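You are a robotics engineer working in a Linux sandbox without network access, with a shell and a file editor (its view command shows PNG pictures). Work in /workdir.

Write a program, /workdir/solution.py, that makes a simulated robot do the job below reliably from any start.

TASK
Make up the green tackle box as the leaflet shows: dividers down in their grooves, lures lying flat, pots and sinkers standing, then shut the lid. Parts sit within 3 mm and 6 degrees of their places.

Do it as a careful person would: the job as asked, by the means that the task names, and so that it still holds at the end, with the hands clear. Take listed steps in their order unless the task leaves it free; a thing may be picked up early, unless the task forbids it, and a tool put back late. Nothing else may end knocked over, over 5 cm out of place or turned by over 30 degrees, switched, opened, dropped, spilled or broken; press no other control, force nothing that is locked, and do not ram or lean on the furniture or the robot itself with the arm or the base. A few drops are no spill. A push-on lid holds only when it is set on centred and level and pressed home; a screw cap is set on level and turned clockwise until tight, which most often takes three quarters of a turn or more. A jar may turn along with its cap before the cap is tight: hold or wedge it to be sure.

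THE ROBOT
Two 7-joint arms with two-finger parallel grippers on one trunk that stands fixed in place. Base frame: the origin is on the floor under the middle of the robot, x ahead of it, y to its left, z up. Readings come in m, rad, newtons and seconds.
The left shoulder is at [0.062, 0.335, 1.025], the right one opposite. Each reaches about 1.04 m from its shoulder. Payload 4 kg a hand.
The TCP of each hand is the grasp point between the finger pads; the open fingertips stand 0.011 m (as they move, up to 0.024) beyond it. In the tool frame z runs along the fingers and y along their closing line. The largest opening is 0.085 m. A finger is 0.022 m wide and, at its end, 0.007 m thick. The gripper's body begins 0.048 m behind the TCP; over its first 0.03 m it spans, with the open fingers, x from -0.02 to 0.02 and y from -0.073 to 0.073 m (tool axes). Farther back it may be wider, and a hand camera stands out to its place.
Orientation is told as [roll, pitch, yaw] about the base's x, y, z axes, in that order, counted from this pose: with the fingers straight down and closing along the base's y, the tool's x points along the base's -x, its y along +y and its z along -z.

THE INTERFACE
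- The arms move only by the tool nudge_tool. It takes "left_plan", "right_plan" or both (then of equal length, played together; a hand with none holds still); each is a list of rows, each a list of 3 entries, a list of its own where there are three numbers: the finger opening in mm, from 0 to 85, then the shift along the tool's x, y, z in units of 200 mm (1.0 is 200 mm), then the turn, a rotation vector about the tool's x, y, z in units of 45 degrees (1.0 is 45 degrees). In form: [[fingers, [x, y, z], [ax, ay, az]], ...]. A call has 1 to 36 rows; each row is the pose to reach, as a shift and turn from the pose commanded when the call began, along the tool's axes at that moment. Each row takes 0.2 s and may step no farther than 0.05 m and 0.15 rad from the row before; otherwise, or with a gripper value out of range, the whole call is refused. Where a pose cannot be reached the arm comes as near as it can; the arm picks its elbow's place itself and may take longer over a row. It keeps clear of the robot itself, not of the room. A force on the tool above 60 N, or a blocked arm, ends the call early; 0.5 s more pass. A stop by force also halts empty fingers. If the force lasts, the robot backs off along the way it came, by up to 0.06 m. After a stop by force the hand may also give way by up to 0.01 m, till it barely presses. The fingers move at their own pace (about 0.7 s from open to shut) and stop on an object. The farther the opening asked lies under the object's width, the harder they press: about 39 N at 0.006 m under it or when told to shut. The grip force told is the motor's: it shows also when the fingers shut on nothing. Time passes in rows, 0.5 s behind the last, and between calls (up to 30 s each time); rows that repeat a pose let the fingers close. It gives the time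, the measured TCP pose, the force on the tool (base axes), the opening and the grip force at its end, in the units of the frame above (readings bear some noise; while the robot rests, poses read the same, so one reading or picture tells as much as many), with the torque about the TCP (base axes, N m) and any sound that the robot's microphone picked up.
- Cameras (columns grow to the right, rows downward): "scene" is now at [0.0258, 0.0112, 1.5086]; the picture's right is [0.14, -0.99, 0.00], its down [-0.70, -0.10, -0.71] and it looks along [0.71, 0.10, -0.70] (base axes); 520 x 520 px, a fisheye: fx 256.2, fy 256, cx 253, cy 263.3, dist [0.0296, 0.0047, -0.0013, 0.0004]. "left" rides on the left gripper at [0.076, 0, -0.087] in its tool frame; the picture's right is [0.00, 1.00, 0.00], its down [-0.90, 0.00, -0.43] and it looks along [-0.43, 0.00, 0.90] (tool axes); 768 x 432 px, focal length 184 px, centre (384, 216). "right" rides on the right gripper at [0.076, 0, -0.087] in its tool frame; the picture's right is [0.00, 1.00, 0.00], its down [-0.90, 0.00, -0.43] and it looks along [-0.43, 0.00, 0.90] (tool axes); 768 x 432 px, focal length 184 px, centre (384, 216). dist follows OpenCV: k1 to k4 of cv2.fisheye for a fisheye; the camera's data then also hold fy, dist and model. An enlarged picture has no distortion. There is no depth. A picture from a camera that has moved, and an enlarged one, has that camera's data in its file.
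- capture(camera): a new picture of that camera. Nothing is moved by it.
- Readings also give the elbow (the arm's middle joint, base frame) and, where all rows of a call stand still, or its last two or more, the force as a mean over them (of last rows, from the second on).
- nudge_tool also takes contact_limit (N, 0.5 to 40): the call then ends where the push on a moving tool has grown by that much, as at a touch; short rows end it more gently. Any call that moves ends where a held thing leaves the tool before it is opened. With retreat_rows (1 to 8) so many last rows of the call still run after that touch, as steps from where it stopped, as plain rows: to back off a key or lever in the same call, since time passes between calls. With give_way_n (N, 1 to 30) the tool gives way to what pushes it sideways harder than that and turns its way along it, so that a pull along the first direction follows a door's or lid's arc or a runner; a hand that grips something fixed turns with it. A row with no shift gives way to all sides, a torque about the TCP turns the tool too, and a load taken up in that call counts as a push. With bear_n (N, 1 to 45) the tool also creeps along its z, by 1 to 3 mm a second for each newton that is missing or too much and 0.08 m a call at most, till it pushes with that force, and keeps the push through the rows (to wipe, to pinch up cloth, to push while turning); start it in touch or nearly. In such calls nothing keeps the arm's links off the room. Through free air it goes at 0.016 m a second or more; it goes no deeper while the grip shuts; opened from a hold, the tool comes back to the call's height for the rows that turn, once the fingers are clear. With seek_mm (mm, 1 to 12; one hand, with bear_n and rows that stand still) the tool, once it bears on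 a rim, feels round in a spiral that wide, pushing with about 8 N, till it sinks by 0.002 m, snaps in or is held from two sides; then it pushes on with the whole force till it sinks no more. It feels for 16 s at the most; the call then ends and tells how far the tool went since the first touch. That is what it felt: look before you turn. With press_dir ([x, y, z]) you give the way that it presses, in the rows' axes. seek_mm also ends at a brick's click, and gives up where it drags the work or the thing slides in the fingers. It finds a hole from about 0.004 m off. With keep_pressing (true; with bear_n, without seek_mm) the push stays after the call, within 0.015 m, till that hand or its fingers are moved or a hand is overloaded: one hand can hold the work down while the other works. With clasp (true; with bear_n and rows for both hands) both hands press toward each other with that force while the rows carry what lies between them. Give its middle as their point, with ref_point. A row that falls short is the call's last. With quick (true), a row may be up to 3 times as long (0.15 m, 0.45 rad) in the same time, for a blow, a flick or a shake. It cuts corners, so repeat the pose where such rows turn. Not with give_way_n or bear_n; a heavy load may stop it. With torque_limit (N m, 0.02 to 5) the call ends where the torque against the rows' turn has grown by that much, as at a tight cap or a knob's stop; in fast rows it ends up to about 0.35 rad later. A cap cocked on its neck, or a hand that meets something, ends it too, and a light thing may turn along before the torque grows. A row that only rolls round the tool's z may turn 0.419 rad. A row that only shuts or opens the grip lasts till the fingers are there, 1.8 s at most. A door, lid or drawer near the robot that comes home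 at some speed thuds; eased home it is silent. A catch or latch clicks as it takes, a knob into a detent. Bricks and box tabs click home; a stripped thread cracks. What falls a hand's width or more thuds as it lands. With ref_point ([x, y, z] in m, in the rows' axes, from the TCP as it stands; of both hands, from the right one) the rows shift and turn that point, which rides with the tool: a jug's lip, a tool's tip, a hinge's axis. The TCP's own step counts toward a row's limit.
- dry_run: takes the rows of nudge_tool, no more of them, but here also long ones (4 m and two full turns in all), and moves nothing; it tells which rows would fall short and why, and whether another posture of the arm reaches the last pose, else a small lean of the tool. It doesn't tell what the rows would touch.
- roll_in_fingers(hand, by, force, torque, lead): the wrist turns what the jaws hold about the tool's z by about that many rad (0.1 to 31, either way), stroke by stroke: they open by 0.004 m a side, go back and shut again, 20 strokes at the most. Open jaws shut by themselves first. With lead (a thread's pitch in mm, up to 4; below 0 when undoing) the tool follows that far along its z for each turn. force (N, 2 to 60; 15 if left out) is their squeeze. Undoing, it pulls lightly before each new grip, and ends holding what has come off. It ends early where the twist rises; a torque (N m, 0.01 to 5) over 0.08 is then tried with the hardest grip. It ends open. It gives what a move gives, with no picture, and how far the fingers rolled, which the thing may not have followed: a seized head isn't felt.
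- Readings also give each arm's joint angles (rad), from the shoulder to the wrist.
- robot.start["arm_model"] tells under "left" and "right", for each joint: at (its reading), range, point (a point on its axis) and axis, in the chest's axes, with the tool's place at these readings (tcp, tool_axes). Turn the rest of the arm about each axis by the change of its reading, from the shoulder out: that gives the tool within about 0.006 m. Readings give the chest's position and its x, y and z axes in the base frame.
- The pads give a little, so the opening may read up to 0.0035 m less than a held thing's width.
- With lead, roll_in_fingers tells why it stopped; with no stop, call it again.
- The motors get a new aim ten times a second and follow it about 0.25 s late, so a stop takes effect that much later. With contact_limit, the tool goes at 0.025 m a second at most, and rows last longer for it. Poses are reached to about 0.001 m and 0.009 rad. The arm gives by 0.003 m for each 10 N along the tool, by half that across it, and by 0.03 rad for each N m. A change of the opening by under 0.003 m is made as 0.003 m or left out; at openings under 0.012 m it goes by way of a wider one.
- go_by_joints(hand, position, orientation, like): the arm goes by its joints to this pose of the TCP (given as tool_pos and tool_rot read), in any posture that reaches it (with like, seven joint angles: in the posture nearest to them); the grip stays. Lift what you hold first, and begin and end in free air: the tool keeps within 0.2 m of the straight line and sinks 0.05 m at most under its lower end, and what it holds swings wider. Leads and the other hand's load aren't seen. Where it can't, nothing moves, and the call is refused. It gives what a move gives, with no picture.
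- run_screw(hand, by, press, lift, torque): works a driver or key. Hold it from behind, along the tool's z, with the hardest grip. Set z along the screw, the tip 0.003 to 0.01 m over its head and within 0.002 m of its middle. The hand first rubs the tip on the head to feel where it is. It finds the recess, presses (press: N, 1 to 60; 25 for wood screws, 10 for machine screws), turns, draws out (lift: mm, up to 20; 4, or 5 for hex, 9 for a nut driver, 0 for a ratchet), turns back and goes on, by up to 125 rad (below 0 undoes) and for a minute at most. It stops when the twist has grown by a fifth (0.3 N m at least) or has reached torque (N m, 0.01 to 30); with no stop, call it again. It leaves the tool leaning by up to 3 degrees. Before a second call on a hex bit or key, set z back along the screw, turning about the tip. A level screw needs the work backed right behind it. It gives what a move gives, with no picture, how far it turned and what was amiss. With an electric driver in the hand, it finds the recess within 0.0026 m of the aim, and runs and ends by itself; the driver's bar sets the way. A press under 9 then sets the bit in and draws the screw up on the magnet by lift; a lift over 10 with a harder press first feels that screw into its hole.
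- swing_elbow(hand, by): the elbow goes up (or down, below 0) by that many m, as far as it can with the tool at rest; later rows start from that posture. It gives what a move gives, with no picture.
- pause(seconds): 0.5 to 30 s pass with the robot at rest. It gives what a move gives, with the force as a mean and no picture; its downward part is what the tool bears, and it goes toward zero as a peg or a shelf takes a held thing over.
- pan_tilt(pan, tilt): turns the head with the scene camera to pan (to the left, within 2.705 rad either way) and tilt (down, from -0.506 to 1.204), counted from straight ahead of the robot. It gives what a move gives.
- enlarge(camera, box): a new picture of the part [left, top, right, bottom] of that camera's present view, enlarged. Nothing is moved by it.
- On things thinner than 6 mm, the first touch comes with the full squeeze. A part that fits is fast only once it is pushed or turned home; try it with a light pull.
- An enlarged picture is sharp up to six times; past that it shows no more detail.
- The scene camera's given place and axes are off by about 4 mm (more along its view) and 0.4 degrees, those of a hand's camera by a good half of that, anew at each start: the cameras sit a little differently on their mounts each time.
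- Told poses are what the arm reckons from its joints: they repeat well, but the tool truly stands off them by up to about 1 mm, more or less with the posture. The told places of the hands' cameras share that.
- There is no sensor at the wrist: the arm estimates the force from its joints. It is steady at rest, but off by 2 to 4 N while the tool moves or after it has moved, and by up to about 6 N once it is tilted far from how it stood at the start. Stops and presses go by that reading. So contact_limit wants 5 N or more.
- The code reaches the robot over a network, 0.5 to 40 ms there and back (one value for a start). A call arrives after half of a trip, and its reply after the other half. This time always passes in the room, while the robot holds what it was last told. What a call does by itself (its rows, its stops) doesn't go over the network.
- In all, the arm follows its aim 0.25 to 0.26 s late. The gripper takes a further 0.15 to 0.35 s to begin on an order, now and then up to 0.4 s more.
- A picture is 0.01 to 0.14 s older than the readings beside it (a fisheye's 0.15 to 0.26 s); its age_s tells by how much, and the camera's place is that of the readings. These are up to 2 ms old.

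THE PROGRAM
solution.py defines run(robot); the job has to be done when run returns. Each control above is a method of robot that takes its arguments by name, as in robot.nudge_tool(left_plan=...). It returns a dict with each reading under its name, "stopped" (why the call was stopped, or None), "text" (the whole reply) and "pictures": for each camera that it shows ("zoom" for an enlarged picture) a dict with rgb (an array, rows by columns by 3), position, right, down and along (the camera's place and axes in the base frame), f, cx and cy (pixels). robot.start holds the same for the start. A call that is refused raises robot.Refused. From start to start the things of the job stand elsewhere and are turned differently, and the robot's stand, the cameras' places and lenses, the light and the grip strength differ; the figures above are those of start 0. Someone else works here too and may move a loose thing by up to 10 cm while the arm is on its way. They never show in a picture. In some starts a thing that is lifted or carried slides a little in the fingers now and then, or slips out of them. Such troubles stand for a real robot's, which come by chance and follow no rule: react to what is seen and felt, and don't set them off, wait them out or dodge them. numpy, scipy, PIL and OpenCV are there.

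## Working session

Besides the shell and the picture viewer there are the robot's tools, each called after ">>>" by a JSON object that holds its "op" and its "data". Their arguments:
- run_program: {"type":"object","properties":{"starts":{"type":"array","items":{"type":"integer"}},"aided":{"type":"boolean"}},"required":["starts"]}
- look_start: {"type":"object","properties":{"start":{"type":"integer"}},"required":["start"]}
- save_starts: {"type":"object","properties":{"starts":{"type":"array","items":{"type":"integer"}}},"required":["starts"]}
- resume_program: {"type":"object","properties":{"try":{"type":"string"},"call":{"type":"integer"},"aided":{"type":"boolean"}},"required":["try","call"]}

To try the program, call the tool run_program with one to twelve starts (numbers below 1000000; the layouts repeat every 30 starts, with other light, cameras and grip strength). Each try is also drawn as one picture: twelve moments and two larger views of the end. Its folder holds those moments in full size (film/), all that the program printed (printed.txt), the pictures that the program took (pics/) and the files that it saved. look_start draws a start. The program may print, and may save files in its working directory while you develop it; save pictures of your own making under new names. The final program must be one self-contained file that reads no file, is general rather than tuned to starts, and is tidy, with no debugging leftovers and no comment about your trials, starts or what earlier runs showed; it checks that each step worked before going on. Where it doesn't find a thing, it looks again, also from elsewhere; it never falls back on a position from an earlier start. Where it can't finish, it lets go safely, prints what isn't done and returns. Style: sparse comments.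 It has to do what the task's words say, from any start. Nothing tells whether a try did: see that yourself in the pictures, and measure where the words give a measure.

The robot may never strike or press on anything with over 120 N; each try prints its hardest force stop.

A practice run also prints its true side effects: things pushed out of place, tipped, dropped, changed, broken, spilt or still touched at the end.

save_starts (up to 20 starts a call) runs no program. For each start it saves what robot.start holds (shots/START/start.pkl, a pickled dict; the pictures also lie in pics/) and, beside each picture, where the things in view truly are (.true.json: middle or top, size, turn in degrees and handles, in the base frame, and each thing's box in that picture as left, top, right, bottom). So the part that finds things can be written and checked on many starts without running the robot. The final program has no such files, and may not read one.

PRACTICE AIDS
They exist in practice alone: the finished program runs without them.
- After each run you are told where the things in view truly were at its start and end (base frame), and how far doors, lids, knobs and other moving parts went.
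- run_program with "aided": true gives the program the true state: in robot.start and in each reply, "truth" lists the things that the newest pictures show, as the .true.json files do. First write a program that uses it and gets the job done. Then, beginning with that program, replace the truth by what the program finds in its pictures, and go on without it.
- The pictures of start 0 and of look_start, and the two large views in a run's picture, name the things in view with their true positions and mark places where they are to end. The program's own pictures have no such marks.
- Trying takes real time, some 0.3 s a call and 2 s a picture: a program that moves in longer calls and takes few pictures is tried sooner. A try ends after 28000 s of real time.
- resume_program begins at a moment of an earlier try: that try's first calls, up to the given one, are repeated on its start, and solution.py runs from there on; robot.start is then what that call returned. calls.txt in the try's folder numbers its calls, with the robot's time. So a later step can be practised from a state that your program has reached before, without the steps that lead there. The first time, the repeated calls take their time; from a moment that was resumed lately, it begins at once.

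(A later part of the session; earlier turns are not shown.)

```bash
cd /workdir; cat src/e_plan.py
```

```text
# ---------------------------------------------------------------- planning

LID_OPENING = 24


class World:
    """What stands where. Packed parts are kept by their place in the leaflet, in the box's frame."""

    def __init__(self):
        self.front = self.wall = self.box = self.lid = self.rack = None
        self.cards, self.loose, self.packed = [], [], {}

    def floors(self):
        table = block((self.front / MM, self.back() / MM), (-1200, self.wall / MM), (TABLE / MM - 40, TABLE / MM))
        return np.vstack([table, placed(self.box, BOX_BODY[0])])

    def back(self):
        return max([self.front + 0.63] + [card[0, 3] + 0.17 for card in self.cards])

    def room(self):
        wall, back = self.wall / MM, self.back() / MM
        return np.vstack([block((-500, 1500), (wall, wall + 300), (0, 2500), 8),
                          block((back, back + 300), (-1500, 1500), (0, 2500), 12),
                          block((-150, 147), (-600, 600), (0, 900), 8), block((-60, 70), (-60, 60), (0, 1600), 20)]
                         + [placed(card, CARD_BODY) for card in self.cards])

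    def part(self, slot):
        return Thing(LEAFLET[slot][0], self.box @ self.packed[slot], sure=True)

    def things(self, without=None):
        return [thing for thing in self.loose + [self.part(slot) for slot in self.packed]
                if without is None or thing.kind is not without.kind or apart(thing.T, without.T)[0] > MM]

    def rack_body(self):
        return RACK_BODY[:0] if self.rack is None else placed(self.rack, RACK_BODY)

    def parts(self, without=None):
        return np.vstack([placed(self.box, BOX_BODY[1:]), self.rack_body()]
                         + [placed(thing.T, thing.kind.body) for thing in self.things(without)])

    def obstacles(self, without=None):
        return np.vstack([self.room(), self.parts(without), placed(lid_pose(self.box, self.lid), LID_BODY)])

    def blocks(self):
        return np.vstack([self.floors(), self.obstacles()])

    def screens(self, without=None):
        """The blocks that can't be seen through."""
        return np.vstack([self.parts(without), placed(lid_pose(self.box, self.lid), LID_OPAQUE)])

    def off_box(self, place):
        """How far outside the box's outline a place lies."""
        return (np.abs(apply(inverse(self.box), place))[:2] - [0.123, 0.0605]).max()

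    def veiled(self, place):
        """Whether a place lies under the open lid."""
        x, y, _ = apply(inverse(self.box), place)
        return abs(x) < 0.14 and 0.06 < y < 0.15

    def over_rack(self, place):
        return self.rack is not None and (np.abs(apply(inverse(self.rack), place)[:2]) < [0.1, 0.02]).all()

    def racked(self, thing):
        return thing.kind is DIVIDER and thing.upright and self.over_rack(thing.place)

    def floor_under(self, place):
        return self.seat(0)[2, 3] if self.off_box(place) < 0 else TABLE + 6 * MM * self.over_rack(place)

    def move_rack(self, T):
        """Where the rack isn't known any more, nor are the dividers in it."""
        for thing in list(filter(self.racked, self.loose)):
            if T is None:
                self.loose.remove(thing)
            else:
                thing.T = T @ inverse(self.rack) @ thing.T
        self.rack = T

    def move_box(self, T):
        for thing in self.loose:
            if self.off_box(thing.place) < 0:
                thing.T = T @ inverse(self.box) @ thing.T
        self.box = T

    def seat(self, slot):
        _, row, number = LEAFLET[slot]
        return self.box @ pose(np.array([groove(number), row * ROW, FLOOR]) * MM)

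    def missing(self):
        return Counter(kind for kind, _, _ in LEAFLET) - Counter(thing.kind for thing in self.things())

    def due(self):
        return [slot for slot in range(len(LEAFLET)) if slot not in self.packed]

    def strays(self):
        return [thing for thing in self.loose if self.off_box(thing.place) < 3 * MM]

    def seating(self, thing):
        """The nearest free slot for a thing, and the pose in that seat which is most like its own."""
        slot = min((slot for slot in self.due() if LEAFLET[slot][0] is thing.kind),
                   key=lambda slot: apart(self.seat(slot), thing.T)[0])
        if thing.kind.round and thing.upright:
            return slot, pose(self.seat(slot)[:3, 3], thing.T[:3, :3])
        return slot, min(spun(self.seat(slot), 180), key=lambda T: apart(T, thing.T)[1])

    def to_open(self, thing):
        """The way from a thing in the box to the middle line of its row, clear of what stands across that."""
        x, y, _ = apply(inverse(self.box), thing.place)
        spot, along = apply(self.box, [x, np.sign(y) * ROW * MM, 12 * MM]), self.box[:3, 0]
        ahead, back = 0.1 * depths(spot, 0.1 * np.array([along, -along]), self.parts(thing))
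        wanted = min(0.048, (ahead + back) / 2)
        return (spot - thing.place) * [1, 1, 0] + along * (max(0, wanted - back) - max(0, wanted - ahead))

    def pack(self, thing, slot):
        """A divider's groove tells its place better than a picture does."""
        self.loose.remove(thing)
        self.packed[slot] = inverse(self.box) @ (self.seat(slot) if thing.kind is DIVIDER else thing.T)

    def unpack(self, slot):
        self.loose.append(self.part(slot))
        del self.packed[slot]
        return self.loose[-1]

    def releases(self, slot):
        """The poses in which a part may be let go at its seat."""
        return spun(self.seat(slot), 5 if LEAFLET[slot][0].form == "pot" else 180)


class Hold:
    """A way to hold a part: a point of it lies at pad (across, up from the tip); all in mm.

    The fingers are asked for squeeze less than the width. In the box they let go at drop over the seat.
    """

    def __init__(self, point, rot, width, pad=(0, 0), price=0.0, squeeze=5.5, drop=0.0):
        self.width, self.price, self.squeeze, self.drop = width, price, squeeze, drop * MM
        self.tool = pose((np.array(point) - rot @ [pad[0], 0, tip_depth(width) - pad[1]]) * MM, rot)


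def pitched(pitch, heading=0, roll=0):
    return turn(Z * heading * DEG) @ turn(X * roll * DEG) @ turn(Y * pitch * DEG) @ DOWN


PITCHES = (0, 12, -12, 25, -25, 40, -40)
GENTLE = 1.7  # a harder squeeze pushes a sinker's taper out of the fingers


def corner(pitch):
    """The place on a pitched pad's end that is to meet a part: the lower, the more it is pitched."""
    return -11 * np.clip(pitch / 45, -1, 1), 0


@functools.cache
def packing_holds(kind):
    """The holds that leave the fingers room at the part's seat."""
    if kind is DIVIDER:
        return [Hold((0, 0, 29.5), pitched(pitch, 90), 2.5, (0, bite - abs(pitch) / 15), price)
                for pitch in PITCHES for bite, price in ((13, 0), (6, 3))]
    if kind is SINKER:
        return [Hold((0, 0, z), pitched(45, 0, roll), width, corner(45), price + abs(roll) / 2, GENTLE, 19.8 - z)
                for z, width, price in ((13.5, 14, 0), (12, 14.5, 3), (10.5, 15, 5)) for roll in (0, 2, -2)]
    if kind.round:
        return [Hold((0, 0, z - abs(pitch) / 30), pitched(pitch), 28, corner(pitch), price)
                for pitch in PITCHES for z, price in ((19, 0), (22.5, 4))]
    return [Hold((12 * (kind is not CRANK), 0, 4.5), pitched(pitch, heading), kind.width, corner(pitch))
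            for pitch in PITCHES for heading in (0, 180)]


@functools.cache
def all_holds(kind):
    """Every sound pinch on a part, from all sides and with any part of the pads."""
    across, ends, faces = np.eye(3), turn(X * 90 * DEG), turn(Z * 90 * DEG)
    if kind is DIVIDER:
        pinches = [((0, y, z), faces, 2.5, abs(y) / 30) for y in (0, -18, 18) for z in (8, 21.5)]
        pinches += [((0, 0, z), across, 55, 0.5) for z in (5.5, 14.75, 24)]
        pinches += [((0, y, 14.75), ends, 29.5, 0.5 + abs(y) / 30) for y in (0, -15, 15)]
    elif kind is SINKER:
        pinches = [((0, 0, 7), across, 16, 0), ((0, 0, 13), across, 14.5, 1), ((0, 0, 11), ends, 22, 2)]
    elif kind.round:
        pinches = [((0, 0, z), across, 27.5, price) for z, price in ((13, 0), (22, 0.3), (24, 2), (4, 1.5))]
        pinches += [((x, 0, 13), ends, 26, 0.5 - x / 5) for x in (0, -9)]
    else:
        pinches = [((x, 0, kind.height / 2 / MM), turn(Z * yaw * DEG) @ turn(X * roll * DEG), kind.width,
                    abs(yaw) / 12 + abs(roll) / 10 + abs(x - 10) / 10)
                   for x in (10, 0) for yaw in (0, 25, -25) for roll in (0, 15, -15)]
    pads = [((0, 9), 0), ((0, 5), 0.2), ((0, 2), 0.8), ((7, 4), 0.6), ((-7, 4), 0.6), ((9.5, 1.5), 1.5), ((-9.5, 1.5), 1.5)]
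    return [Hold(point, frame @ turn(Y * angle * DEG) @ DOWN @ turn(Z * flip), width, pad, price + extra,
                 GENTLE if kind is SINKER and width < 16 else 5.5)
            for point, frame, width, price in pinches for angle in range(0, 360, 15) for flip in (0, np.pi)
            for pad, extra in pads[:2 if width < 3 else None]]


def sliding_holds(kind):
    """Pinches that needn't bear a part's weight: at its top, or on a lure anywhere along it or at its ends."""
    if kind is SINKER:
        return [Hold((0, 0, 19.8), pitched(pitch), 10.5, corner(pitch), 0, 2.5) for pitch in (45, -45)]
    if kind.round:
        return [Hold((0, 0, z), pitched(pitch), 28, corner(pitch), price) for pitch in PITCHES for z, price in ((22, 0), (23.8, 2))]
    points = skin(kind, 600)[0] / MM
    pinches = [(x, 0, 2 * points[np.abs(points[:, 0] - x) < 11, 1].max(), abs(x - 8) / 12)
               for x in np.arange(points[:, 0].min() + 4, points[:, 0].max(), 4)] + [(0, 90, np.ptp(points[:, 0]) - 1, 4)]
    return [Hold((x, 0, 5.5), pitched(pitch, heading + half), width, corner(pitch), price)
            for x, heading, width, price in pinches for pitch in (0, 20, -20) for half in (0, 180)]


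def fingertips(point, headings):
    """Shut fingers, set down on a point; the first heading is the best."""
    return [Hold(point, pitched(pitch, heading), 0, (-11 * np.sign(pitch), 0), 2.0 * (heading != headings[0]))
            for pitch in PITCHES for heading in headings]


def wall_holds():
    return [Hold((groove(number), -57.5, RIM), pitched(pitch, heading), 7, (0, 7))
            for number in (1.5, 3.5, 4.5, 6.5, 8.5) for pitch in (0, 25, -25) for heading in (0, 180)]


def lid_path(box, opened, along, flip, pitch, lean):
    """Tool poses that straddle the lid's edge: the far finger tips it over, the near one lets it down."""
    path = []
    for angle in [*np.linspace(opened / DEG + 4, 84, 9), *np.linspace(68, 15 - 0.36 * lean, 13)]:
        leaning = turn(X * np.interp(angle, [20, 70], [lean, 0]) * DEG)
        rot = leaning @ turn(Y * pitch * DEG) @ turn(Z * flip * DEG) @ DOWN
        edge = apply(lid_pose(pose(), angle * DEG), np.array([along, 1 - LID_LENGTH, 1]) * MM)
        aside = leaning @ Y * (-10.5 if angle > 75 else 10.5)
        path.append(pose(edge + (aside - rot[:, 2] * (tip_depth(LID_OPENING) - np.interp(angle, [10, 60], [7, 12]))) * MM, rot))
    return box @ np.array(path)


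# How a hand meets a part at pose T: with that opening, from the posture q, which lies at lift above it.
Stance = namedtuple("Stance", "price hand hold T opening lift q")
Move = namedtuple("Move", "price thing pick put")


def cheapest(options):
    return min(filter(None, options), key=lambda option: option.price, default=None)


def lean_price(tools):
    lean = np.arccos(np.clip(-tools[..., 2, 2], -1, 1)) / DEG
    return np.where(lean < 62, (lean / 42) ** 2, np.inf)


class Planner:
    SWIVELS = np.array([0, 0.35, -0.35, 0.7, -0.7, 1.1, -1.1])

    def __init__(self, rig, world):
        self.rig, self.world = rig, world
        self.shunned = {hand: [] for hand in HANDS}

    def supposing(self, **changes):
        """A planner for a world that differs from this one."""
        other = copy.copy(self)
        other.world = copy.copy(self.world)
        vars(other.world).update(changes)
        return other

    def other_arm(self, hand, parked=False):
        other = HANDS[hand == "left"]
        T, links = self.rig.chains[other].links(PARKED if parked else self.rig.joints(other))
        return np.vstack([links[0], placed(T[0], block((-70, 70), (-70, 70), (-240, 25), 25))])

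    def postures(self, hand, paths, fixed):
        """For each path of tool poses, the price and the first posture of the arm's best way along it."""
        chain, count = self.rig.chains[hand], len(self.SWIVELS)
        swivel, q, first = np.tile(self.SWIVELS, len(paths)), None, None
        price, fixed = 0.4 * np.abs(swivel), np.vstack([fixed, self.world.floors(), self.other_arm(hand, parked=True)])
        for T in np.repeat(paths, count, axis=0).transpose(1, 0, 2, 3):
            before = q
            q, sound = chain.solve(T, swivel, q)
            first = q if first is None else first
            gap = clearance(chain.links(q)[1], fixed)
            sound &= (gap > 0) & (np.abs(q[:, 6]) < 2.85) & (np.abs(q[:, 5]) > 0.25) & (q[:, 3] > 0.3)
            if before is not None:
                sound &= np.abs(q - before).max(1) < 1
            for posture in self.shunned[hand]:
                sound &= np.abs(q - posture).max(1) > 0.25
            strain = 6 * np.maximum(0, 0.75 - q[:, 3]) + 2 * np.maximum(0, 0.6 - np.abs(q[:, 5])) + 0.05 * q[:, 6] ** 2
            price += np.where(sound, strain + 60 * (0.03 - gap), np.inf) / paths.shape[1]
        best = price.reshape(-1, count).argmin(1) + count * np.arange(len(paths))
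        return price[best], first[best]

    def stances(self, hold, poses, margins, fixed, body=None, slanted=False):
        """Each hand's best stance at one of the poses, the fingers open by one of the margins (mm)."""
        poses = poses[np.isfinite(lean_price(poses @ hold.tool))]
        shut = placed(poses @ hold.tool, gripper(hold.width))
        room = clearance(shut, self.world.floors()) if len(poses) else np.zeros(0)
        if (room > -MM).any():
            poses, room = (a[(room > -MM) & (clearance(shut, fixed) > 0.2 * MM)] for a in (poses, room))
        if not (room > -MM).any():
            return {}
        tools = poses @ hold.tool
        lifts, price = np.tile(0.07 * Z, (len(poses), 1)), lean_price(tools) + np.maximum(0, 1 - room / MM)
        if slanted:
            lifts, price = np.vstack([lifts, -0.11 * tools[:, :3, 2]]), np.append(price, price + 1)
            poses, tools = np.tile(poses, (2, 1, 1)), np.tile(tools, (2, 1, 1))
        paths = np.repeat(tools[:, None], 6, axis=1)
        paths[..., :3, 3] += lifts[:, None] * np.array([1, 0.7, 0.45, 0.25, 0.1, 0])[:, None]
        gaps = np.array([clearance(placed(paths, gripper(min(85, hold.width + margin))).reshape(len(paths), -1, 16), fixed)
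                         for margin in margins])
        tight = np.where(gaps > 0.2 * MM, 3 / (1 + np.abs(gaps) / MM) - 20 * gaps + 0.7 * np.arange(len(margins))[:, None], np.inf)
        price += tight.min(0)
        openings = np.minimum(85, hold.width + np.array(margins)[tight.argmin(0)])
        for opening in set(openings):
            price[(openings == opening) & (clearance(placed(paths[:, 0], gripper(opening)), fixed) < 3 * MM)] = np.inf
        if body is not None:
            load = placed(paths[:, :3] @ inverse(hold.tool), body).reshape(len(paths), -1, 16)
            price[clearance(load, fixed) < -1.5 * MM] = np.inf
        free, found = np.flatnonzero(np.isfinite(price)), {}
        for hand in HANDS if len(free) else ():
            strain, q = self.postures(hand, paths[free][:, [0, -1]], fixed)
            best = (strain + price[free]).argmin()
            k = free[best]
            if np.isfinite(strain[best]):
                found[hand] = Stance(strain[best] + price[k], hand, hold, poses[k], openings[k], lifts[k], q[best])
        return found

    def puts(self, kind, hold, targets, fixed):
        boxed = self.world.off_box(targets[0, :3, 3]) < 0
        margin = {"divider": 6.5, "sinker": 4}.get(kind.form, 2) if boxed else 9
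        return self.stances(hold, pose(boxed * hold.drop * Z) @ targets, (margin,), fixed, kind.body)

    def move(self, thing, choices, holds):
        """The cheapest stances in which one hand takes a thing and puts it down, or None.

        Each choice is a stack of poses to put it in; a later one counts only if the earlier ones fail.
        """
        kind, fixed, picks = thing.kind, self.world.obstacles(thing), {}
        poses = spun(thing.T, 15 if kind.round else 180 if kind is DIVIDER else 360)
        first = np.array([hold.price + lean_price(poses @ hold.tool).min() for hold in holds])
        for targets in choices:
            bounds = first + [lean_price(targets @ hold.tool).min() for hold in holds]
            best, least = None, np.inf
            for k in np.argsort(bounds, kind="stable"):
                if bounds[k] >= least - (1.5 if len(holds) > 100 else 0):
                    break
                if k not in picks:
                    picks[k] = self.stances(holds[k], poses, (17, 9, 4), fixed, kind.body, slanted=True)
                puts = self.puts(kind, holds[k], targets, fixed) if picks[k] else {}
                for hand in (hand for hand in puts if hand in picks[k]):
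                    price = holds[k].price + picks[k][hand].price + puts[hand].price
                    if price < least:
                        best, least = Move(price, thing, picks[k][hand], puts[hand]), price
            if best:
                return best

    def fits(self, thing, stance):
        """Whether the fingers still have room where the thing has turned out to be."""
        path = np.array([shifted(thing.T @ stance.hold.tool, share * stance.lift) for share in (0, 0.15, 0.35)])
        return clearance(placed(path, gripper(stance.opening)), self.world.obstacles(thing)).min() > 0

    def pack(self, thing, slot):
        return self.move(thing, [self.world.releases(slot)], packing_holds(thing.kind)) if thing.fit else None

    def relay(self, thing):
        """A move that stands a thing in the open, or at least lays it there; or None."""
        return self.move(thing, self.rests(thing), packing_holds(thing.kind) + all_holds(thing.kind))

    def overturn(self, lure):
        """A move that stands a lure on its head, leaning so far that it falls onto its other side; or None."""
        leans = [turn(Y * angle * DEG) for angle in (120, 114, 106)]
        leans = [pose(-Z * (lure.kind.cloud @ rot[2]).min(), rot) for rot in leans]
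        return self.move(lure, [spots @ lean for lean in leans for spots in self.clearings(lure)[:2]], all_holds(lure.kind))

    def ahead(self, slot, loose=()):
        """A planner for the time when a slot's turn has come."""
        seats = [inverse(self.world.box) @ self.world.seat(before) for before in range(slot)]
        return self.supposing(loose=list(loose), packed=dict(enumerate(seats)))

    def gets(self, thing):
        """Whether a thing can be picked up when its turn has come, even if the lid hangs a little lower."""
        slot = self.world.seating(thing)[0]
        then = self.ahead(slot, [thing]).supposing(lid=self.world.lid + 6 * DEG)
        return bool(then.pack(thing, slot) or not self.world.racked(thing) and then.relay(thing))

    def reaches(self, slot):
        kind, fixed = LEAFLET[slot][0], self.world.obstacles()
        return any(self.puts(kind, hold, self.world.releases(slot), fixed) for hold in packing_holds(kind))

    def reaches_all(self):
        """Whether the box can be filled and shut where it stands."""
        return all(self.ahead(slot).reaches(slot) for slot in range(len(LEAFLET))) and bool(self.lid_way())

    def shove(self, thing, seat):
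        """A stance from which the fingers pinch a thing and slide it to a seat, or None."""
        fixed, found = self.world.obstacles(thing), []
        spins = spun(pose(), 15 if thing.kind.round else 360)
        for hold, margin in itertools.product(sliding_holds(thing.kind), (7, 3.5)):
            free = clearance(placed(seat @ spins @ hold.tool, gripper(min(85, hold.width + margin))), fixed) > 0.2 * MM
            for stance in self.stances(hold, thing.T @ spins[free], (margin,), fixed).values() if free.any() else ():
                found.append(stance._replace(price=stance.price + hold.price - margin / 3))
        return cheapest(found)

    def clearings(self, thing):
        """Clear places on the table, the handiest first, each in all headings."""
        spots = grid(np.arange(self.world.front + 0.09, 0.66, 0.03), np.arange(-0.4, 0.37, 0.04), [TABLE + 0.02])
        gap = clearance(rods(spots, spots + 0.15 * Z, 0)[:, None], self.world.obstacles(thing), 0.11)
        price = np.linalg.norm(spots[:, :2] - [0.47, 0], axis=1) - 5 * gap + 0.5 * np.linalg.norm(spots - thing.place, axis=1)
        kept = []
        for k in np.argsort(price):
            if gap[k] > 0.045 and all(np.linalg.norm(spots[k] - spot) > 0.1 for spot in kept):
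                kept.append(spots[k])
        return [spun(flat_pose(*spot[:2]), 30) for spot in kept[:4]]

    def rests(self, thing):
        """Stacks of poses in which to put a thing on the table: standing, then lying."""
        kind = thing.kind
        ways = [pose()] + [kind.flip] * thing.flipped
        return [np.vstack([spots @ rest @ way for way in ways])
                for rest in (pose(), kind.fallen) if rest is not None for spots in self.clearings(thing)]

    def touch(self, T, holds, margin, without=None):
        """The best stance at something that isn't to be lifted, or None."""
        fixed = self.world.obstacles(without)
        return cheapest(stance._replace(price=stance.price + hold.price) for hold in holds
                        for stance in self.stances(hold, T[None], (margin,), fixed).values())

    def stroke(self, thing, by):
        """A stance of the shut fingertips on top of a thing and their way, which draws or rolls it along; or None."""
        points = apply(thing.T, skin(thing.kind)[0])
        top = np.append(thing.place[:2], points[np.linalg.norm((points - thing.place)[:, :2], axis=1) < 9 * MM, 2].max())
        axis = thing.T[:3, 2 if thing.kind.round else 0]
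        rolls = unit(np.cross(axis, Z)) * (thing.kind is not DIVIDER and abs(axis[2]) < 0.7)
        way = by + rolls * (np.clip(2 * by @ rolls, -0.018, 0.018) - by @ rolls)
        way *= min(1, 0.028 / np.linalg.norm(way))
        ahead = unit(by) @ self.world.box[:3, :3]
        holds = [Hold(point, pitched(pitch, heading), 0, (-11 * np.sign(pitch), 0), point @ ahead / 16 + abs(pitch) / 12 + offset)
                 for heading in range(0, 360, 90) for pitch in (0, 20, -20) for x, y in grid((0, 4, -4, 8, -8), (0, 4, -4))
                 for point, offset in [(turn(Z * heading * DEG) @ (x, y, 0), np.hypot(x, y) / 8)] if not (pitch and x)]
        T, fixed = pose(top, self.world.box[:3, :3]), self.world.obstacles(thing)
        for share in (1, 0.6, 0.3):
            tools = np.array([shifted(T @ hold.tool, share * way - MM * Z) for hold in holds])
            free = clearance(placed(tools, gripper(0)), fixed) > 0.2 * MM
            stance = self.touch(T, itertools.compress(holds, free), 0, thing)
            if stance:
                return stance, share * way

    def ways_out(self, thing):
        """Short ways on the table that lead a thing away from what stands next to it; the best first."""
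        ways, fixed = spun(pose(), 30)[:, :3, 0] * 0.024, self.world.obstacles(thing)
        paths = np.array([[shifted(thing.T, share * way) for share in (0, 0.3, 1)] for way in ways])
        now, on_way, then = clearance(placed(paths, thing.kind.body).reshape(3 * len(ways), -1, 16), fixed, 0.05).reshape(-1, 3).T
        good = (on_way > now - MM) & (then > now + 6 * MM) & (paths[:, 2, 0, 3] > self.world.front + 0.05)
        return [ways[k] for k in np.argsort(-then)[:4] if good[k]]

    def box_places(self, toward, most):
        """Free places to draw the box to: the near ones first, and of those the most in the given direction."""
        world = self.world
        others = np.vstack([world.room(), world.rack_body()] + [
            placed(thing.T, thing.kind.body) for thing in world.loose if world.off_box(thing.place) > 0])
        body = np.vstack([BOX_OUTSIDE, placed(lid_pose(pose(), world.lid), LID_BODY)])
        now = clearance(placed(world.box[None], body), others)[0]
        for distance in np.arange(0.044, most, 0.033):
            for way in sorted(spun(pose(), 30)[:, :3, 0], key=lambda way: -way @ toward):
                path = np.array([shifted(world.box, way * distance * share) for share in np.linspace(0.2, 1, 5)])
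                on_table = apply(path[-1], corners((-123, 123), (-61, 61), 0))[:, 0].min() > world.front
                if way @ toward > 0 and on_table and clearance(placed(path, body), others).min() > min(now, 4 * MM):
                    yield path[-1]

    def lid_way(self):
        """The hand, its first posture and the style of the best way to shut the lid; or None."""
        world, found = self.world, []
        styles = list(itertools.product((-60, 60), (0, 180), (0, 20, -20), (25, 0)))
        paths = np.array([lid_path(world.box, world.lid, *style)[[0, 0, 8, 14, 21]] for style in styles])
        paths[:, 0, 2, 3] += 0.05
        price = np.array([(pitch / 20) ** 2 + (lean == 0) for _, _, pitch, lean in styles])
        price[clearance(placed(paths, gripper(LID_OPENING)).reshape(len(paths), -1, 16), world.room()) < 0] = np.inf
        for hand in HANDS:
            strain, q = self.postures(hand, paths, world.room())
            found += zip(strain + price, [hand] * len(q), q, styles)
        least, *way = min(found, key=lambda f: f[0])
        return way if np.isfinite(least) else None

    def lookout(self, place, distance):
        """A hand, and postures in which its camera sees a place from all round, if there are any."""
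        fixed, found = self.world.blocks(), []
        lid = placed(lid_pose(self.world.box, self.world.lid), LID_BODY)
        ways = [pitched(0)] + [pitched(lean, heading) for lean in (17, 34, 50) for heading in range(0, 360, 30)]
        tools = np.array([spun(pose(place - rot[:, 2] * (distance + more), rot), 30) for more in (0, 0.04, 0.09) for rot in ways])
        blind = [np.mean([hidden(eye, place[None], lid) for eye in (ring @ self.rig.mounts["left"])[::2, :3, 3]]) for ring in tools]
        gap = clearance(placed(tools, gripper(85)).reshape(len(tools), -1, 16), fixed)
        price = 3 * lean_price(tools[:, 0]) + 6 * np.array(blind) + 25 * np.linalg.norm(tools[:, 0, :3, 3] - place, axis=1)
        free = np.flatnonzero(gap > 0.012)
        for hand, roll in itertools.product(HANDS, (0, 6)) if len(free) else ():
            strain, q = self.postures(hand, tools[free][:, [roll]], fixed)
            best = (strain + price[free]).argmin()
            found.append((strain[best] + price[free[best]], hand, q[best]))
        price, hand, q = min(found, key=lambda f: f[0], default=(np.inf, None, None))
        return (hand, [np.append(q[:6], roll) for roll in (-2.3, -0.77, 0.77, 2.3)]) if np.isfinite(price) else (None, [])

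    def may_grip(self, hand, opening):
        """Whether the fingers have room to go to an opening where they are."""
        sweep = np.vstack([gripper(width) for width in np.linspace(self.rig.width(hand), opening, 5)[1:]])
        return clearance(placed(self.rig.tool(hand)[None], sweep), self.world.blocks())[0] > 2 * MM

    def route(self, hand, goal, load):
        """Postures that lead to the goal without touching anything; load is in the tool's frame."""
        chain, start = self.rig.chains[hand], self.rig.joints(hand)
        fixed = np.vstack([self.world.blocks(), self.other_arm(hand)])
        body = np.vstack([gripper(self.rig.width(hand)), *load])

        def gap(a, b):
            T, links = chain.links(np.linspace(a, b, 2 + int(np.abs(a - b)[:6].max() / 0.03 + abs(a - b)[6] / 0.15)))
            return clearance(np.concatenate([links, placed(T, body)], 1), fixed).min()

        def detours(q):
            T = chain.forward(q)[0][0]
            backed, sound = chain.solve(shifted(T, -0.09 * T[:3, 2])[None], q[2], q[None])
            return [q, *backed[sound], *(q + np.outer([0.15, 0.35], [0, -1, 0, 0, 0, 0, 0])),
                    np.concatenate([q[:1] - 0.5 * q[2], PARKED[1:6], q[6:]])]

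        def length(path):
            return sum(np.abs(b - a).max() + 0.5 for a, b in itertools.pairwise(path) if a is not b)

        paths = sorted(([start, a, b, goal] for a in detours(start) for b in detours(goal)), key=length)
        paths += [[start, start, via, goal] for via in goal + np.random.default_rng(0).normal(0, 0.25, (80, 7)) * (np.arange(7) < 4)]
        first, last, best = gap(start, start), gap(goal, goal), (-np.inf, None)
        least = np.minimum([first - MM, 4 * MM, max(last - MM, 0)], 4 * MM)
        for path in paths:
            gaps = np.array([gap(a, b) for a, b in itertools.pairwise(path)])
            near = [path[1] is start, path[2] is goal]
            wanted, needed = (np.array([a, min(b, *np.compress(near, [a, c]), 1), c])
                              for a, b, c in (np.minimum([first, 1, last], 0.025) - 3 * MM, least))
            if (gaps >= needed).all():
                best = max(best, ((gaps - wanted).min(), path), key=lambda f: f[0])
            if best[0] >= 0:
                break
        if best[1] is None:
            raise Blocked("no free way for the arm")
        return [b for a, b in itertools.pairwise(best[1]) if a is not b]
```

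```bash
cd /workdir; sed -n 314,412p src/f_job.py; cat src/d_rig.py
```

```text
            raise Stuck(f"too many tries to {what}")

    def holding(self):
        return self.held is not None and self.rig.width(self.hand) > self.rig.asked[self.hand] + 0.5 + self.hold.squeeze / 8

    def put(self, stance):
        rig, world, hand, held = self.rig, self.world, self.hand, self.held
        boxed, local = world.off_box(stance.T[:3, 3]) < 0, inverse(world.box) @ stance.T
        drop = boxed * stance.hold.drop

        def goal(above):
            return shifted(world.box @ local if boxed else stance.T, above * Z) @ inverse(held.T)

        self.enter(stance)
        if boxed:
            self.see_box(14 * MM)
            rig.approach(hand, goal(0.037 - drop))
            self.see_box(2 * MM)
            if abs(rig.width(hand) - self.grasp) > 0.9:
                raise Trouble(f"the {held.kind.name} has shifted in the fingers")
        rig.settle(hand, goal(0.035 - drop if boxed else 0.016))
        touched = rig.slide(hand, goal(-0.5 * MM if boxed else -3 * MM), 0.008, touch=7)
        short = self.tool()[2, 3] - goal(0)[2, 3]
        if touched and boxed and short > (5 if held.kind is SINKER else 20) * MM:
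            self.box_in_doubt = True
            raise Trouble(f"something is in the {held.kind.name}'s way")
        self.box_in_doubt |= boxed and short > 2 * MM
        if not self.holding():
            raise Trouble(f"the {held.kind.name} has slipped")
        thing = Thing(held.kind, goal(-drop) @ held.T, sure=not held.flipped)
        self.held = None
        world.loose.append(thing)
        rig.grip(hand, stance.opening)
        self.leave()
        if thing.sure:
            self.verify(thing)

    def carry(self, move):
        self.take(move.thing, move.pick)
        if self.held:
            self.put(move.put)

    def shove(self, thing, stance, way=None):
        """Pinches a thing and slides it along a way on the table or, with none given, to its seat."""
        rig, hand, thing.T = self.rig, stance.hand, stance.T
        self.enter(stance)
        self.see_box(14 * MM) if way is None else self.see(thing, 8 * MM, 15 * DEG)
        rig.approach(hand, shifted(thing.T @ stance.hold.tool, 0.35 * stance.lift))
        if way is None:
            self.see_box(2 * MM)
        self.see(thing, 4 * MM, 6 * DEG)
        if self.planner.fits(thing, stance):
            self.pinch(thing.T, stance)
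            thing.T = self.world.seating(thing)[1] if way is None else shifted(thing.T, way)
            try:
                rig.approach(hand, thing.T @ stance.hold.tool, 3 * MM)
                rig.settle(hand, thing.T @ stance.hold.tool, 0.5 * MM)
            finally:
                rig.grip(hand, stance.opening)
        self.leave()
        self.verify(thing)

    def verify(self, thing):
        """Measures a thing that has just been let go."""
        boxed = self.world.off_box(thing.place) < 0
        if boxed:
            self.see_box(3 * MM)
        (self.see_roll if thing.kind.form == "lure" else self.see)(thing, (6 if boxed else 12) * MM, 12 * DEG)
        self.box_in_doubt |= boxed and thing.kind.round and thing.quality < 0.6
        self.book(thing)

    def set_down(self):
        """Puts the held thing on the table, where it can be taken anew."""
        here, fixed = copy.copy(self.held), self.world.obstacles()
        here.T = self.tool() @ here.T
        for targets in self.planner.rests(here):
            stance = self.planner.puts(here.kind, self.hold, targets, fixed).get(self.hand)
            if stance:
                return self.put(stance)
        raise Stuck(f"no room to put the {here.kind.name} down")

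    def flatten(self, lure):
        """Rolls a lure onto its flat under the shut fingertips, if need be; tells whether it was."""
        rig, height = self.rig, lure.kind.height
        stance = self.planner.touch(lure.T, fingertips((10, 0, height / MM), (180, 150, 210)), 0, lure)
        if stance is None:
            lure.rolled = False
            return False
        hand = stance.hand

        def tips(above):
            return shifted(lure.T @ stance.hold.tool, above * Z)

        self.enter(stance)
        self.see(lure, 14 * MM, 15 * DEG)
        for stroke in range(7):
            rig.approach(hand, tips(14 * MM))
            roll = self.see_roll(lure, 5 * MM, 4 * DEG)
            if not lure.rolled or stroke == 6:


# ---------------------------------------------------------------- the robot

class Trouble(Exception):
    """A step didn't go as planned."""


class Blocked(Trouble):
    """The arm can't get to a posture."""


def finger_lines(opening):
    """Sharp edges of both fingers, in the tool's frame."""
    lines = np.array([[(11, 1.6, -33), (11, 1.6, -6)], [(11, 6.7, -32), (11, 6.7, -14)],
                      [(-11, 0.1, -28), (-11, 0.1, -7)], [(7.5, 9.2, -6.7), (7.5, 11, -6.7)],
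                      [(11, 0.6, -3), (11, 6, -3)]]) + [0, opening / 2, tip_depth(opening)]
    return [(line * [1, s, 1] * MM, ANY) for s in (-1, 1) for line in lines]


class Rig:
    """Moves the arms and takes pictures."""

    def __init__(self, robot):
        self.robot, self.now = robot, robot.start
        self.chains = {hand: Chain(robot.start, hand) for hand in HANDS}
        self.asked = {hand: min(85.0, self.width(hand)) for hand in HANDS}
        self.mounts = {hand: inverse(self.tool(hand)) @ View(robot.start["pictures"][hand]).camera for hand in HANDS}
        self.head = None

    def tool(self, hand):
        return pose(self.now[hand + "_tool_pos"],
                    Rotation.from_euler("xyz", self.now[hand + "_tool_rot"]).as_matrix() @ DOWN)

    def joints(self, hand):
        return np.array(self.now[hand + "_joint angles"])

    def width(self, hand):
        return self.now[hand + "_width"] / MM

    def follow(self, hand, poses, touch=None, **options):
        """One row for each pose; tells whether it ended at a touch of so many newtons."""
        steps = inverse(self.tool(hand)) @ np.array(poses)
        rows = [[float(self.asked[hand]), (step[:3, 3] / 0.2).tolist(),
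                 (Rotation.from_matrix(step[:3, :3]).as_rotvec() / (45 * DEG)).tolist()] for step in steps]
        options.update({hand + "_plan": rows}, **({"contact_limit": touch} if touch else {}))
        try:
            self.now = self.robot.nudge_tool(**options)
        except self.robot.Refused as refusal:
            raise Trouble(str(refusal))
        stopped = self.now["stopped"]
        if stopped and not (touch and "as was asked" in stopped):
            raise Trouble(stopped)
        return bool(stopped)

    def slide(self, hand, T, stride=0.02, touch=None):
        start = self.tool(hand)
        way, spin = T[:3, 3] - start[:3, 3], Rotation.from_matrix(T[:3, :3] @ start[:3, :3].T).as_rotvec()
        if np.linalg.norm(spin) > 40 * DEG:
            raise Trouble("the hand would have to turn too far")
        rows = int(min(36, 1 + max(np.linalg.norm(way) / stride, np.linalg.norm(spin) / 0.12)))
        return self.follow(hand, [pose(start[:3, 3] + way * s, turn(spin * s) @ start[:3, :3])
                                  for s in np.arange(1, rows + 1) / rows], touch)

    def nudge(self, hand, by, stride=0.02, touch=None):
        return self.slide(hand, shifted(self.tool(hand), by), stride, touch)

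    def approach(self, hand, T, stride=0.02):
        if self.slide(hand, T, stride, touch=10) or np.linalg.norm(self.now[hand + "_force"]) > 14:
            raise Trouble("something is in the fingers' way")

    def settle(self, hand, T, within=0.3 * MM):
        """Goes to T and works off what friction in the joints leaves over."""
        for _ in range(5):
            miss = apply(self.tool(hand), Z * 0.024) - apply(T, Z * 0.024)
            if np.linalg.norm(miss * [1, 1, 0.5]) < within and apart(self.tool(hand), T)[1] < 0.5 * DEG:
                return
            self.approach(hand, T)
        if apart(self.tool(hand), T)[0] > 2 * MM:
            raise Trouble("the arm falls short")

    def grip(self, hand, opening):
        self.asked[hand] = min(opening, 85)
        self.follow(hand, [self.tool(hand)])
        return self.width(hand)

    def swing(self, hand, q, halvings=3):
        T = self.chains[hand].forward(q)[0][0]
        try:
            self.now = self.robot.go_by_joints(
                hand=hand, position=T[:3, 3].tolist(), like=q.tolist(),
                orientation=Rotation.from_matrix(T[:3, :3] @ DOWN).as_euler("xyz").tolist())
        except self.robot.Refused as refusal:
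            if not halvings:
                raise Blocked(str(refusal))
            for stop in ((self.joints(hand) + q) / 2, q):
                self.swing(hand, stop, halvings - 1)
        if self.now["stopped"]:
            raise Blocked(self.now["stopped"])

    def look(self, hand, points):
        """The hand camera's picture of the part of its view that holds the points."""
        camera = self.tool(hand) @ self.mounts[hand]
        local = apply(inverse(camera), points)
        size = np.array([768, 432])
        pixels = np.clip(size / 2 + 183.5 * local[:, :2] / np.maximum(local[:, 2:], 0.01), 0, size)
        half = size * np.clip((np.ptp(pixels, axis=0) / size).max() / 2, 1 / 12, 0.49)
        middle = np.clip((pixels.min(0) + pixels.max(0)) / 2, half, size - half)
        reply = self.robot.enlarge(camera=hand, box=np.rint([middle - half, middle + half]).astype(int).ravel().tolist())
        return View(reply["pictures"]["zoom"], camera, placed(self.tool(hand), gripper(self.width(hand))))

    def calibrate(self, hand):
        """How well the hand's camera shows the fingers, and how it sits on its mount by that."""
        sights, mount = [], self.mounts[hand]
        for opening in (85, 20):
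            width = self.grip(hand, opening)
            view = self.look(hand, apply(self.tool(hand), corners((-11, 11), (-width / 2 - 22, width / 2 + 22), (-20, 30))))
            view.camera, view.blockers = mount, view.blockers[:0]
            sights.append((view, finger_lines(width)))
        moves = shifts(5 * MM, mount[:3, 0], mount[:3, 1]) + shifts(9 * MM, mount[:3, 2])
        fine = [move / 4 for move in moves] + turns(0.1 * DEG, X, Y) + turns(0.4 * DEG, Z)
        T, quality = max((fit(fit(pose(Z * start * MM), sights, moves)[0], sights, fine) for start in range(-12, 13, 3)),
                         key=lambda f: f[1])
        return quality, inverse(T) @ mount

    def overlook(self, place, half):
        """The scene camera's picture of what lies round a place."""
        if self.head is None:
            self.now = self.robot.pan_tilt(pan=0.0, tilt=0.9)
            self.head = self.robot.capture(camera="scene")["pictures"]["scene"]
        head = self.head
        x, y, z = (np.dot(place - head["position"], head[k]) for k in ("right", "down", "along"))
        angle = np.arctan2(np.hypot(x, y), z)
        middle = [head["cx"], head["cy"]] + unit(np.array([x, y])) * head["f"] * angle * (1 + head["dist"][0] * angle ** 2)
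        box = np.clip(np.rint([middle - half, middle + half]), 0, len(head["rgb"]))
        return View(self.robot.enlarge(camera="scene", box=box.astype(int).ravel().tolist())["pictures"]["zoom"])
```

```bash
cd /workdir; cat exp/dev.py exp/slip.py exp/init.py exp/x.py; cat lg.sh
```

```text
import pickle, inspect, traceback, time
LOG = []
class Spy:
    """dev only: keeps pictures with readings and truth"""
    def __init__(s, robot):
        s.r = robot; s.start = robot.start; s.Refused = robot.Refused; s.last = robot.start; s.tag = ''; s.truth = robot.start.get('truth'); s.n = 0
        if not all(h in s.start['pictures'] for h in HANDS):
            s.start = dict(s.start, pictures={h: robot.capture(camera=h)['pictures'][h] for h in HANDS})
    def __getattr__(s, name):
        def call(**kw):
            r = getattr(s.r, name)(**kw); s.n += 1
            if r.get('truth'): s.truth = r['truth']
            if name in ('enlarge', 'capture'):
                p = dict(list(r['pictures'].values())[0]); p['rgb'] = cv2.imencode('.png', p['rgb'])[1] if 'look_round' in str([f.function for f in inspect.stack(0)[:4]]) else cv2.imencode('.jpg', p['rgb'],[1,95])[1]
                f = sys._getframe(1); chain = []
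                while f and len(chain) < 4: chain.append(f.f_code.co_name); f = f.f_back
                LOG.append(dict(pic=p, cam=kw['camera'], tag=s.tag, by=chain[1:], n=s.n, read={k: v for k, v in s.last.items() if k not in ('pictures', 'text', 'truth', 'arm_model')}, truth=r.get('truth')))
            else:
                s.last = r
                extra = [l for l in r['text'].split('\n') if not l.startswith(('stops so far','t:', 'left', 'right', 'chest', 'head', 'truth'))]
                if extra: print('   [%d %.0fs] %s' % (s.n, r['t'], ' | '.join(extra).replace('the force on the tool changed by as much as was asked','touch').split('; the commanded')[0][:140]))
            return r
        return call
    def save(s): pickle.dump(LOG, open('log.pkl', 'wb'))
    def things(s, name): return [t for t in s.truth if name in t['name']]
import sys

_fit=fit
def fit(T, sights, moves, blockers=()):
    r=_fit(T, sights, moves, blockers)
    if LOG and LOG[-1].get('cam','scene')!='scene' and len(sights)==1:
        LOG[-1].setdefault('fits',[]).append(dict(T0=T,T=r[0],q=r[1],camera=sights[0][0].camera,blockers=[np.float32(b) for b in blockers],shape=[k.name for k in KINDS if k.shape is sights[0][1]] or sights[0][1]))
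    return r

_print=print; _out=open('log.txt','w')
def print(*a): _print(*a,file=_out,flush=True)


def report(robot, job):
    robot.capture(camera='scene'); tr=robot.truth
    if not tr: return
    t=[t for t in tr if t['name'].endswith('tackle box')][0]
    B=job.world.box.copy(); B[:3,3]=[*t['centre'][:2],TABLE]
    out=[]
    for u in tr:
        p=apply(inverse(B),u['centre'])/MM
        if not any(k.name in u['name'] for k in KINDS) or 'holder' in u['name']: continue
        e=min([(p[:2]-[groove(n),r*ROW] for k,r,n in LEAFLET if k.name in u['name'])][0],key=np.linalg.norm)
        out.append(f"{u['name'].split()[1][:5]} {e[0]:.0f},{e[1]:.0f},z{p[2]:.0f},t{u['tilt']}"+(f",y{(u['yaw']-t['yaw']+90)%180-90:.0f}" if 'lure' in u['name'] else ''))
    print('END',' | '.join(out))

def brief(a,job):
    w=job.world
    if isinstance(a,Thing): return f"{a.kind.name}@{np.round(a.place,3)}"+(f" box{np.round(apply(inverse(w.box),a.place)/MM)}" if w.off_box(a.place)<0.03 else '')+('' if a.upright else f' tilt{np.arccos(np.clip(a.T[2,2],-1,1))/DEG:.0f}')
    if isinstance(a,Stance): return f"{a.hand} p{a.price:.1f} w{a.hold.width} o{a.opening} lean{np.arccos(-(a.T@a.hold.tool)[2,2].clip(-1,1))/DEG:.0f}"
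    if isinstance(a,np.ndarray) and a.size<4: return str(np.round(a,3))
    if isinstance(a,(int,str)): return str(a)
    return ''
def trace(cls,name,after=None):
    f=getattr(cls,name)
    def g(self,*a,**k):
        spy=self.rig.robot
        if not after: print(f"[{spy.n} {spy.last['t']:.0f}s] {name}",*[brief(x,self) for x in a])
        if name in('take','flatten'): spy.tag=a[0].kind.name
        r=f(self,*a,**k)
        if after: after(self,r,*a)
        return r
    setattr(cls,name,g)
for n in 'fetch turn_over survey confirm search inspect take put set_down coax shove prepare flatten draw_box lower_lid latch make_room clear check withdraw'.split(): trace(Job,n)
def truth_of(job,kind,place):
    c=[t for t in job.rig.robot.truth or [] if kind.name in t['name'] and 'holder' not in t['name']]
    return min(c,key=lambda t:np.linalg.norm(place-t['centre']),default=None)
def a_see(job,r,thing,*a):
    t=truth_of(job,thing.kind,thing.place)
    print(f"      see q{thing.quality:.2f}",*([np.round((thing.place-t['centre'])[:2]/MM,1),f"t{t['tilt']}"] if t else []))
trace(Job,'see',a_see)
trace(Job,'see_roll',lambda job,r,*a:print(f'      roll {r/DEG:.1f}'))
def a_book(job,r,thing):
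    w=job.world; s=min([s for s in range(15) if LEAFLET[s][0] is thing.kind],key=lambda s:apart(w.seat(s),thing.T)[0]); D=inverse(w.seat(s))@thing.T
    if w.off_box(thing.place)<0: print('      book',s,np.round(D[:3,3]/MM,1),round(np.arcsin(D[1,0])/DEG,1)*(not thing.kind.round),f'q{thing.quality:.2f}','LOOSE' if thing in w.loose else '')
trace(Job,'book',a_book)
def a_survey(job,r):
    w=job.world
    if not any('world0' in e for e in LOG): LOG.append(dict(world0=dict(front=w.front,wall=w.wall,box=w.box,lid=w.lid,rack=w.rack,cards=w.cards,loose=[(t.kind.name,t.T) for t in w.loose])))
trace(Job,'survey',a_survey)
trace(Job,'take_stock',lambda job,r,*a:print('      stock',r,'missing',[k.name for k in job.world.missing().elements()],'lid',job.world.lid and round(job.world.lid/DEG),' '.join(f'{t.kind.name[:3]}{t.quality:.2f}' for t in job.world.loose if t.kind is not DIVIDER)))
_look_round=Job.look_round
def look_round(self,place,region,*a):
    v=_look_round(self,place,region,*a); w=self.world
    LOG.append(dict(round=[(x.camera,x.blockers) for x in v],place=place,truth=self.rig.robot.truth,tag='round',world=dict(front=w.front,wall=w.wall,box=w.box,lid=w.lid,rack=w.rack,cards=w.cards,packed=dict(w.packed),loose=[(t.kind.name,t.T,t.sure) for t in w.loose])))
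    return v
Job.look_round=look_round
_locate=locate
def locate(kind,views,place,reach,world):
    t=time.time(); F=_locate(kind,views,place,reach,world)
    for r in F[:1]:
        u=truth_of(JOBS[-1],kind,r.place)
        print('      locate',kind.name,np.round(apply(inverse(world.box),r.place)/MM),f't{r.tilt/DEG:.0f} q{r.quality:.2f}',*(['err',np.round((r.place-u['centre'])/MM),f"t{u['tilt']}"] if u else []),f'{time.time()-t:.1f}s')
    if not F: print('      locate',kind.name,'-')
    return F
JOBS=[]
_init=Job.__init__
def init(self,robot): _init(self,robot); JOBS.append(self)
Job.__init__=init
_step=Job.step
def step(self):
    if self.rig.robot.last['t']>TMAX: raise Stuck('dev time limit')
    return _step(self)
Job.step=step; TMAX=1400
_cal=Rig.calibrate
def cal(self,h):
    r=_cal(self,h); print('cal',h,round(r[0],2),(r[1][:3,3]/MM).round(1)); return r
Rig.calibrate=cal
_run=run
def run(robot):
    robot=Spy(robot)
    try:
        main(robot); report(robot,JOBS[-1])
    except Exception:
        print(traceback.format_exc())
    robot.save()
main=_run
_likeness=likeness
def likeness(a,b):
    r=_likeness(a,b); _out.write(f' like{r:.2f}'); return r

# dev only: lets go of parts on purpose, to practise the recoveries
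import os
RATE=0.22
_put=Job.put; _rnd=None; _dropped=set()
def put(self,stance):
    global _rnd
    w=self.world
    if _rnd is None: _rnd=np.random.default_rng(int(abs(w.box[0,3])*1e7)+SEED)
    key=(self.held.kind.name,len(w.packed))
    if w.off_box(stance.T[:3,3])<0 and key not in _dropped and _rnd.uniform()<RATE and len(_dropped)<3:
        _dropped.add(key)
        if _rnd.uniform()<0.6:
            self.enter(stance); self.rig.nudge(self.hand,np.r_[_rnd.normal(size=2)*5,-_rnd.uniform(0,25)]*MM); where='box'
        else: where='table'; self.rig.nudge(self.hand,np.r_[_rnd.normal(size=2)*15,20]*MM)
        print('DROP',self.held.kind.name,where); a=self.rig.asked[self.hand]
        self.rig.grip(self.hand,self.rig.width(self.hand)+8); self.rig.grip(self.hand,a)
        raise Trouble('practice drop')
    return _put(self,stance)
Job.put=put
SEED=0
def init_from_truth(robot):
    job=Job(robot)
    for h in HANDS: job.calibrate(h)
    job.survey(); robot.capture(camera='scene'); w=job.world; w.loose=[t for t in w.loose if not w.racked(t) and w.off_box(t.place)>0 and t.quality>0.6]
    t=[t for t in robot.truth if t['name'].endswith('tackle box')][0]; w.box[:2,3]=t['centre'][:2]
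    for s,(k,r,n) in enumerate(LEAFLET):
        if any(k.name in u['name'] and np.linalg.norm(u['centre'][:2]-w.seat(s)[:2,3])<0.008 for u in robot.truth):
            w.packed[s]=inverse(w.box)@w.seat(s)
            if k.form=='lure':
                u=robot.things(k.name)[0]
                if np.cos(u['yaw']*DEG-yaw_of(w.box))<0: w.packed[s]=w.packed[s]@pose(rot=turn(Z*np.pi))
    job.prepared=True; print('packed',sorted(w.packed)); return job
def _run_rest(job):
    upset=False
    while not job.shut:
        try:
            if upset: job.regroup()
            upset=False; job.step()
        except Trouble as e: print('Looking again',e); job.count('x',None,6); upset=True
    job.withdraw()

def main(robot):
    global TMAX
    TMAX=1e9
    job=Job(robot)
    for h in HANDS: job.calibrate(h)
    job.survey(); w=job.world; job.prepared=True; rnd=np.random.default_rng(int(w.box[0,3]*1e6))
    class Done(Exception): pass
    def stop(): raise Done()
    job.pack=stop
    for k in range(9):
        kind=(POPPER,MINNOW,CRANK)[k%3]
        if robot.last['t']>1300: break
        upset=False
        try:
            lure=[t for t in w.loose if t.kind is kind][0]
            m=job.planner.relay(lure)
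            if not m: job.fetch(lure); continue
            job.take(lure,m.pick)
            if not job.held: continue
            job.enter(m.put); T=job.tool(); ax=(T@job.held.T)[:3,0]
            job.rig.slide(job.hand,pose(T[:3,3]-Z*rnd.uniform(0,0.02),turn(ax*rnd.choice([-1,1])*0.4)@T[:3,:3])); a=job.rig.asked[job.hand]; job.rig.grip(job.hand,45); job.rig.grip(job.hand,a)
            job.rig.slide(job.hand,T); robot.capture(camera=job.hand); print('DROPPED',kind.name,[u['tilt'] for u in robot.things(kind.name)])
        except Trouble as e: print('trouble',e)
        upset=True
        for n in range(40):
            try:
                if upset: job.regroup()
                upset=False; job.step()
            except Trouble as e: print('Looking again',e); upset=True
            except Done: break
        job.park(); robot.capture(camera='scene'); print('RESULT',kind.name,[u['tilt'] for u in robot.things(kind.name)],robot.last['t']); job.tries.clear()
    job.park()
# brief log: lg.sh RUN [from] : drops routine lines
grep -vE "^      (see q0\.[6-9]|roll -?[0-4]\.|stock True missing \[\])|^cal |touch$" runs/$1/log.txt | awk '/^      book/ && !/LOOSE/ {next} {print}' | sed -E 's/@\[[^]]*\]//; s/ +/ /g; s/ p[0-9.]+ w[0-9.]+ o[0-9.]+//' | cut -c1-${W:-170}
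```

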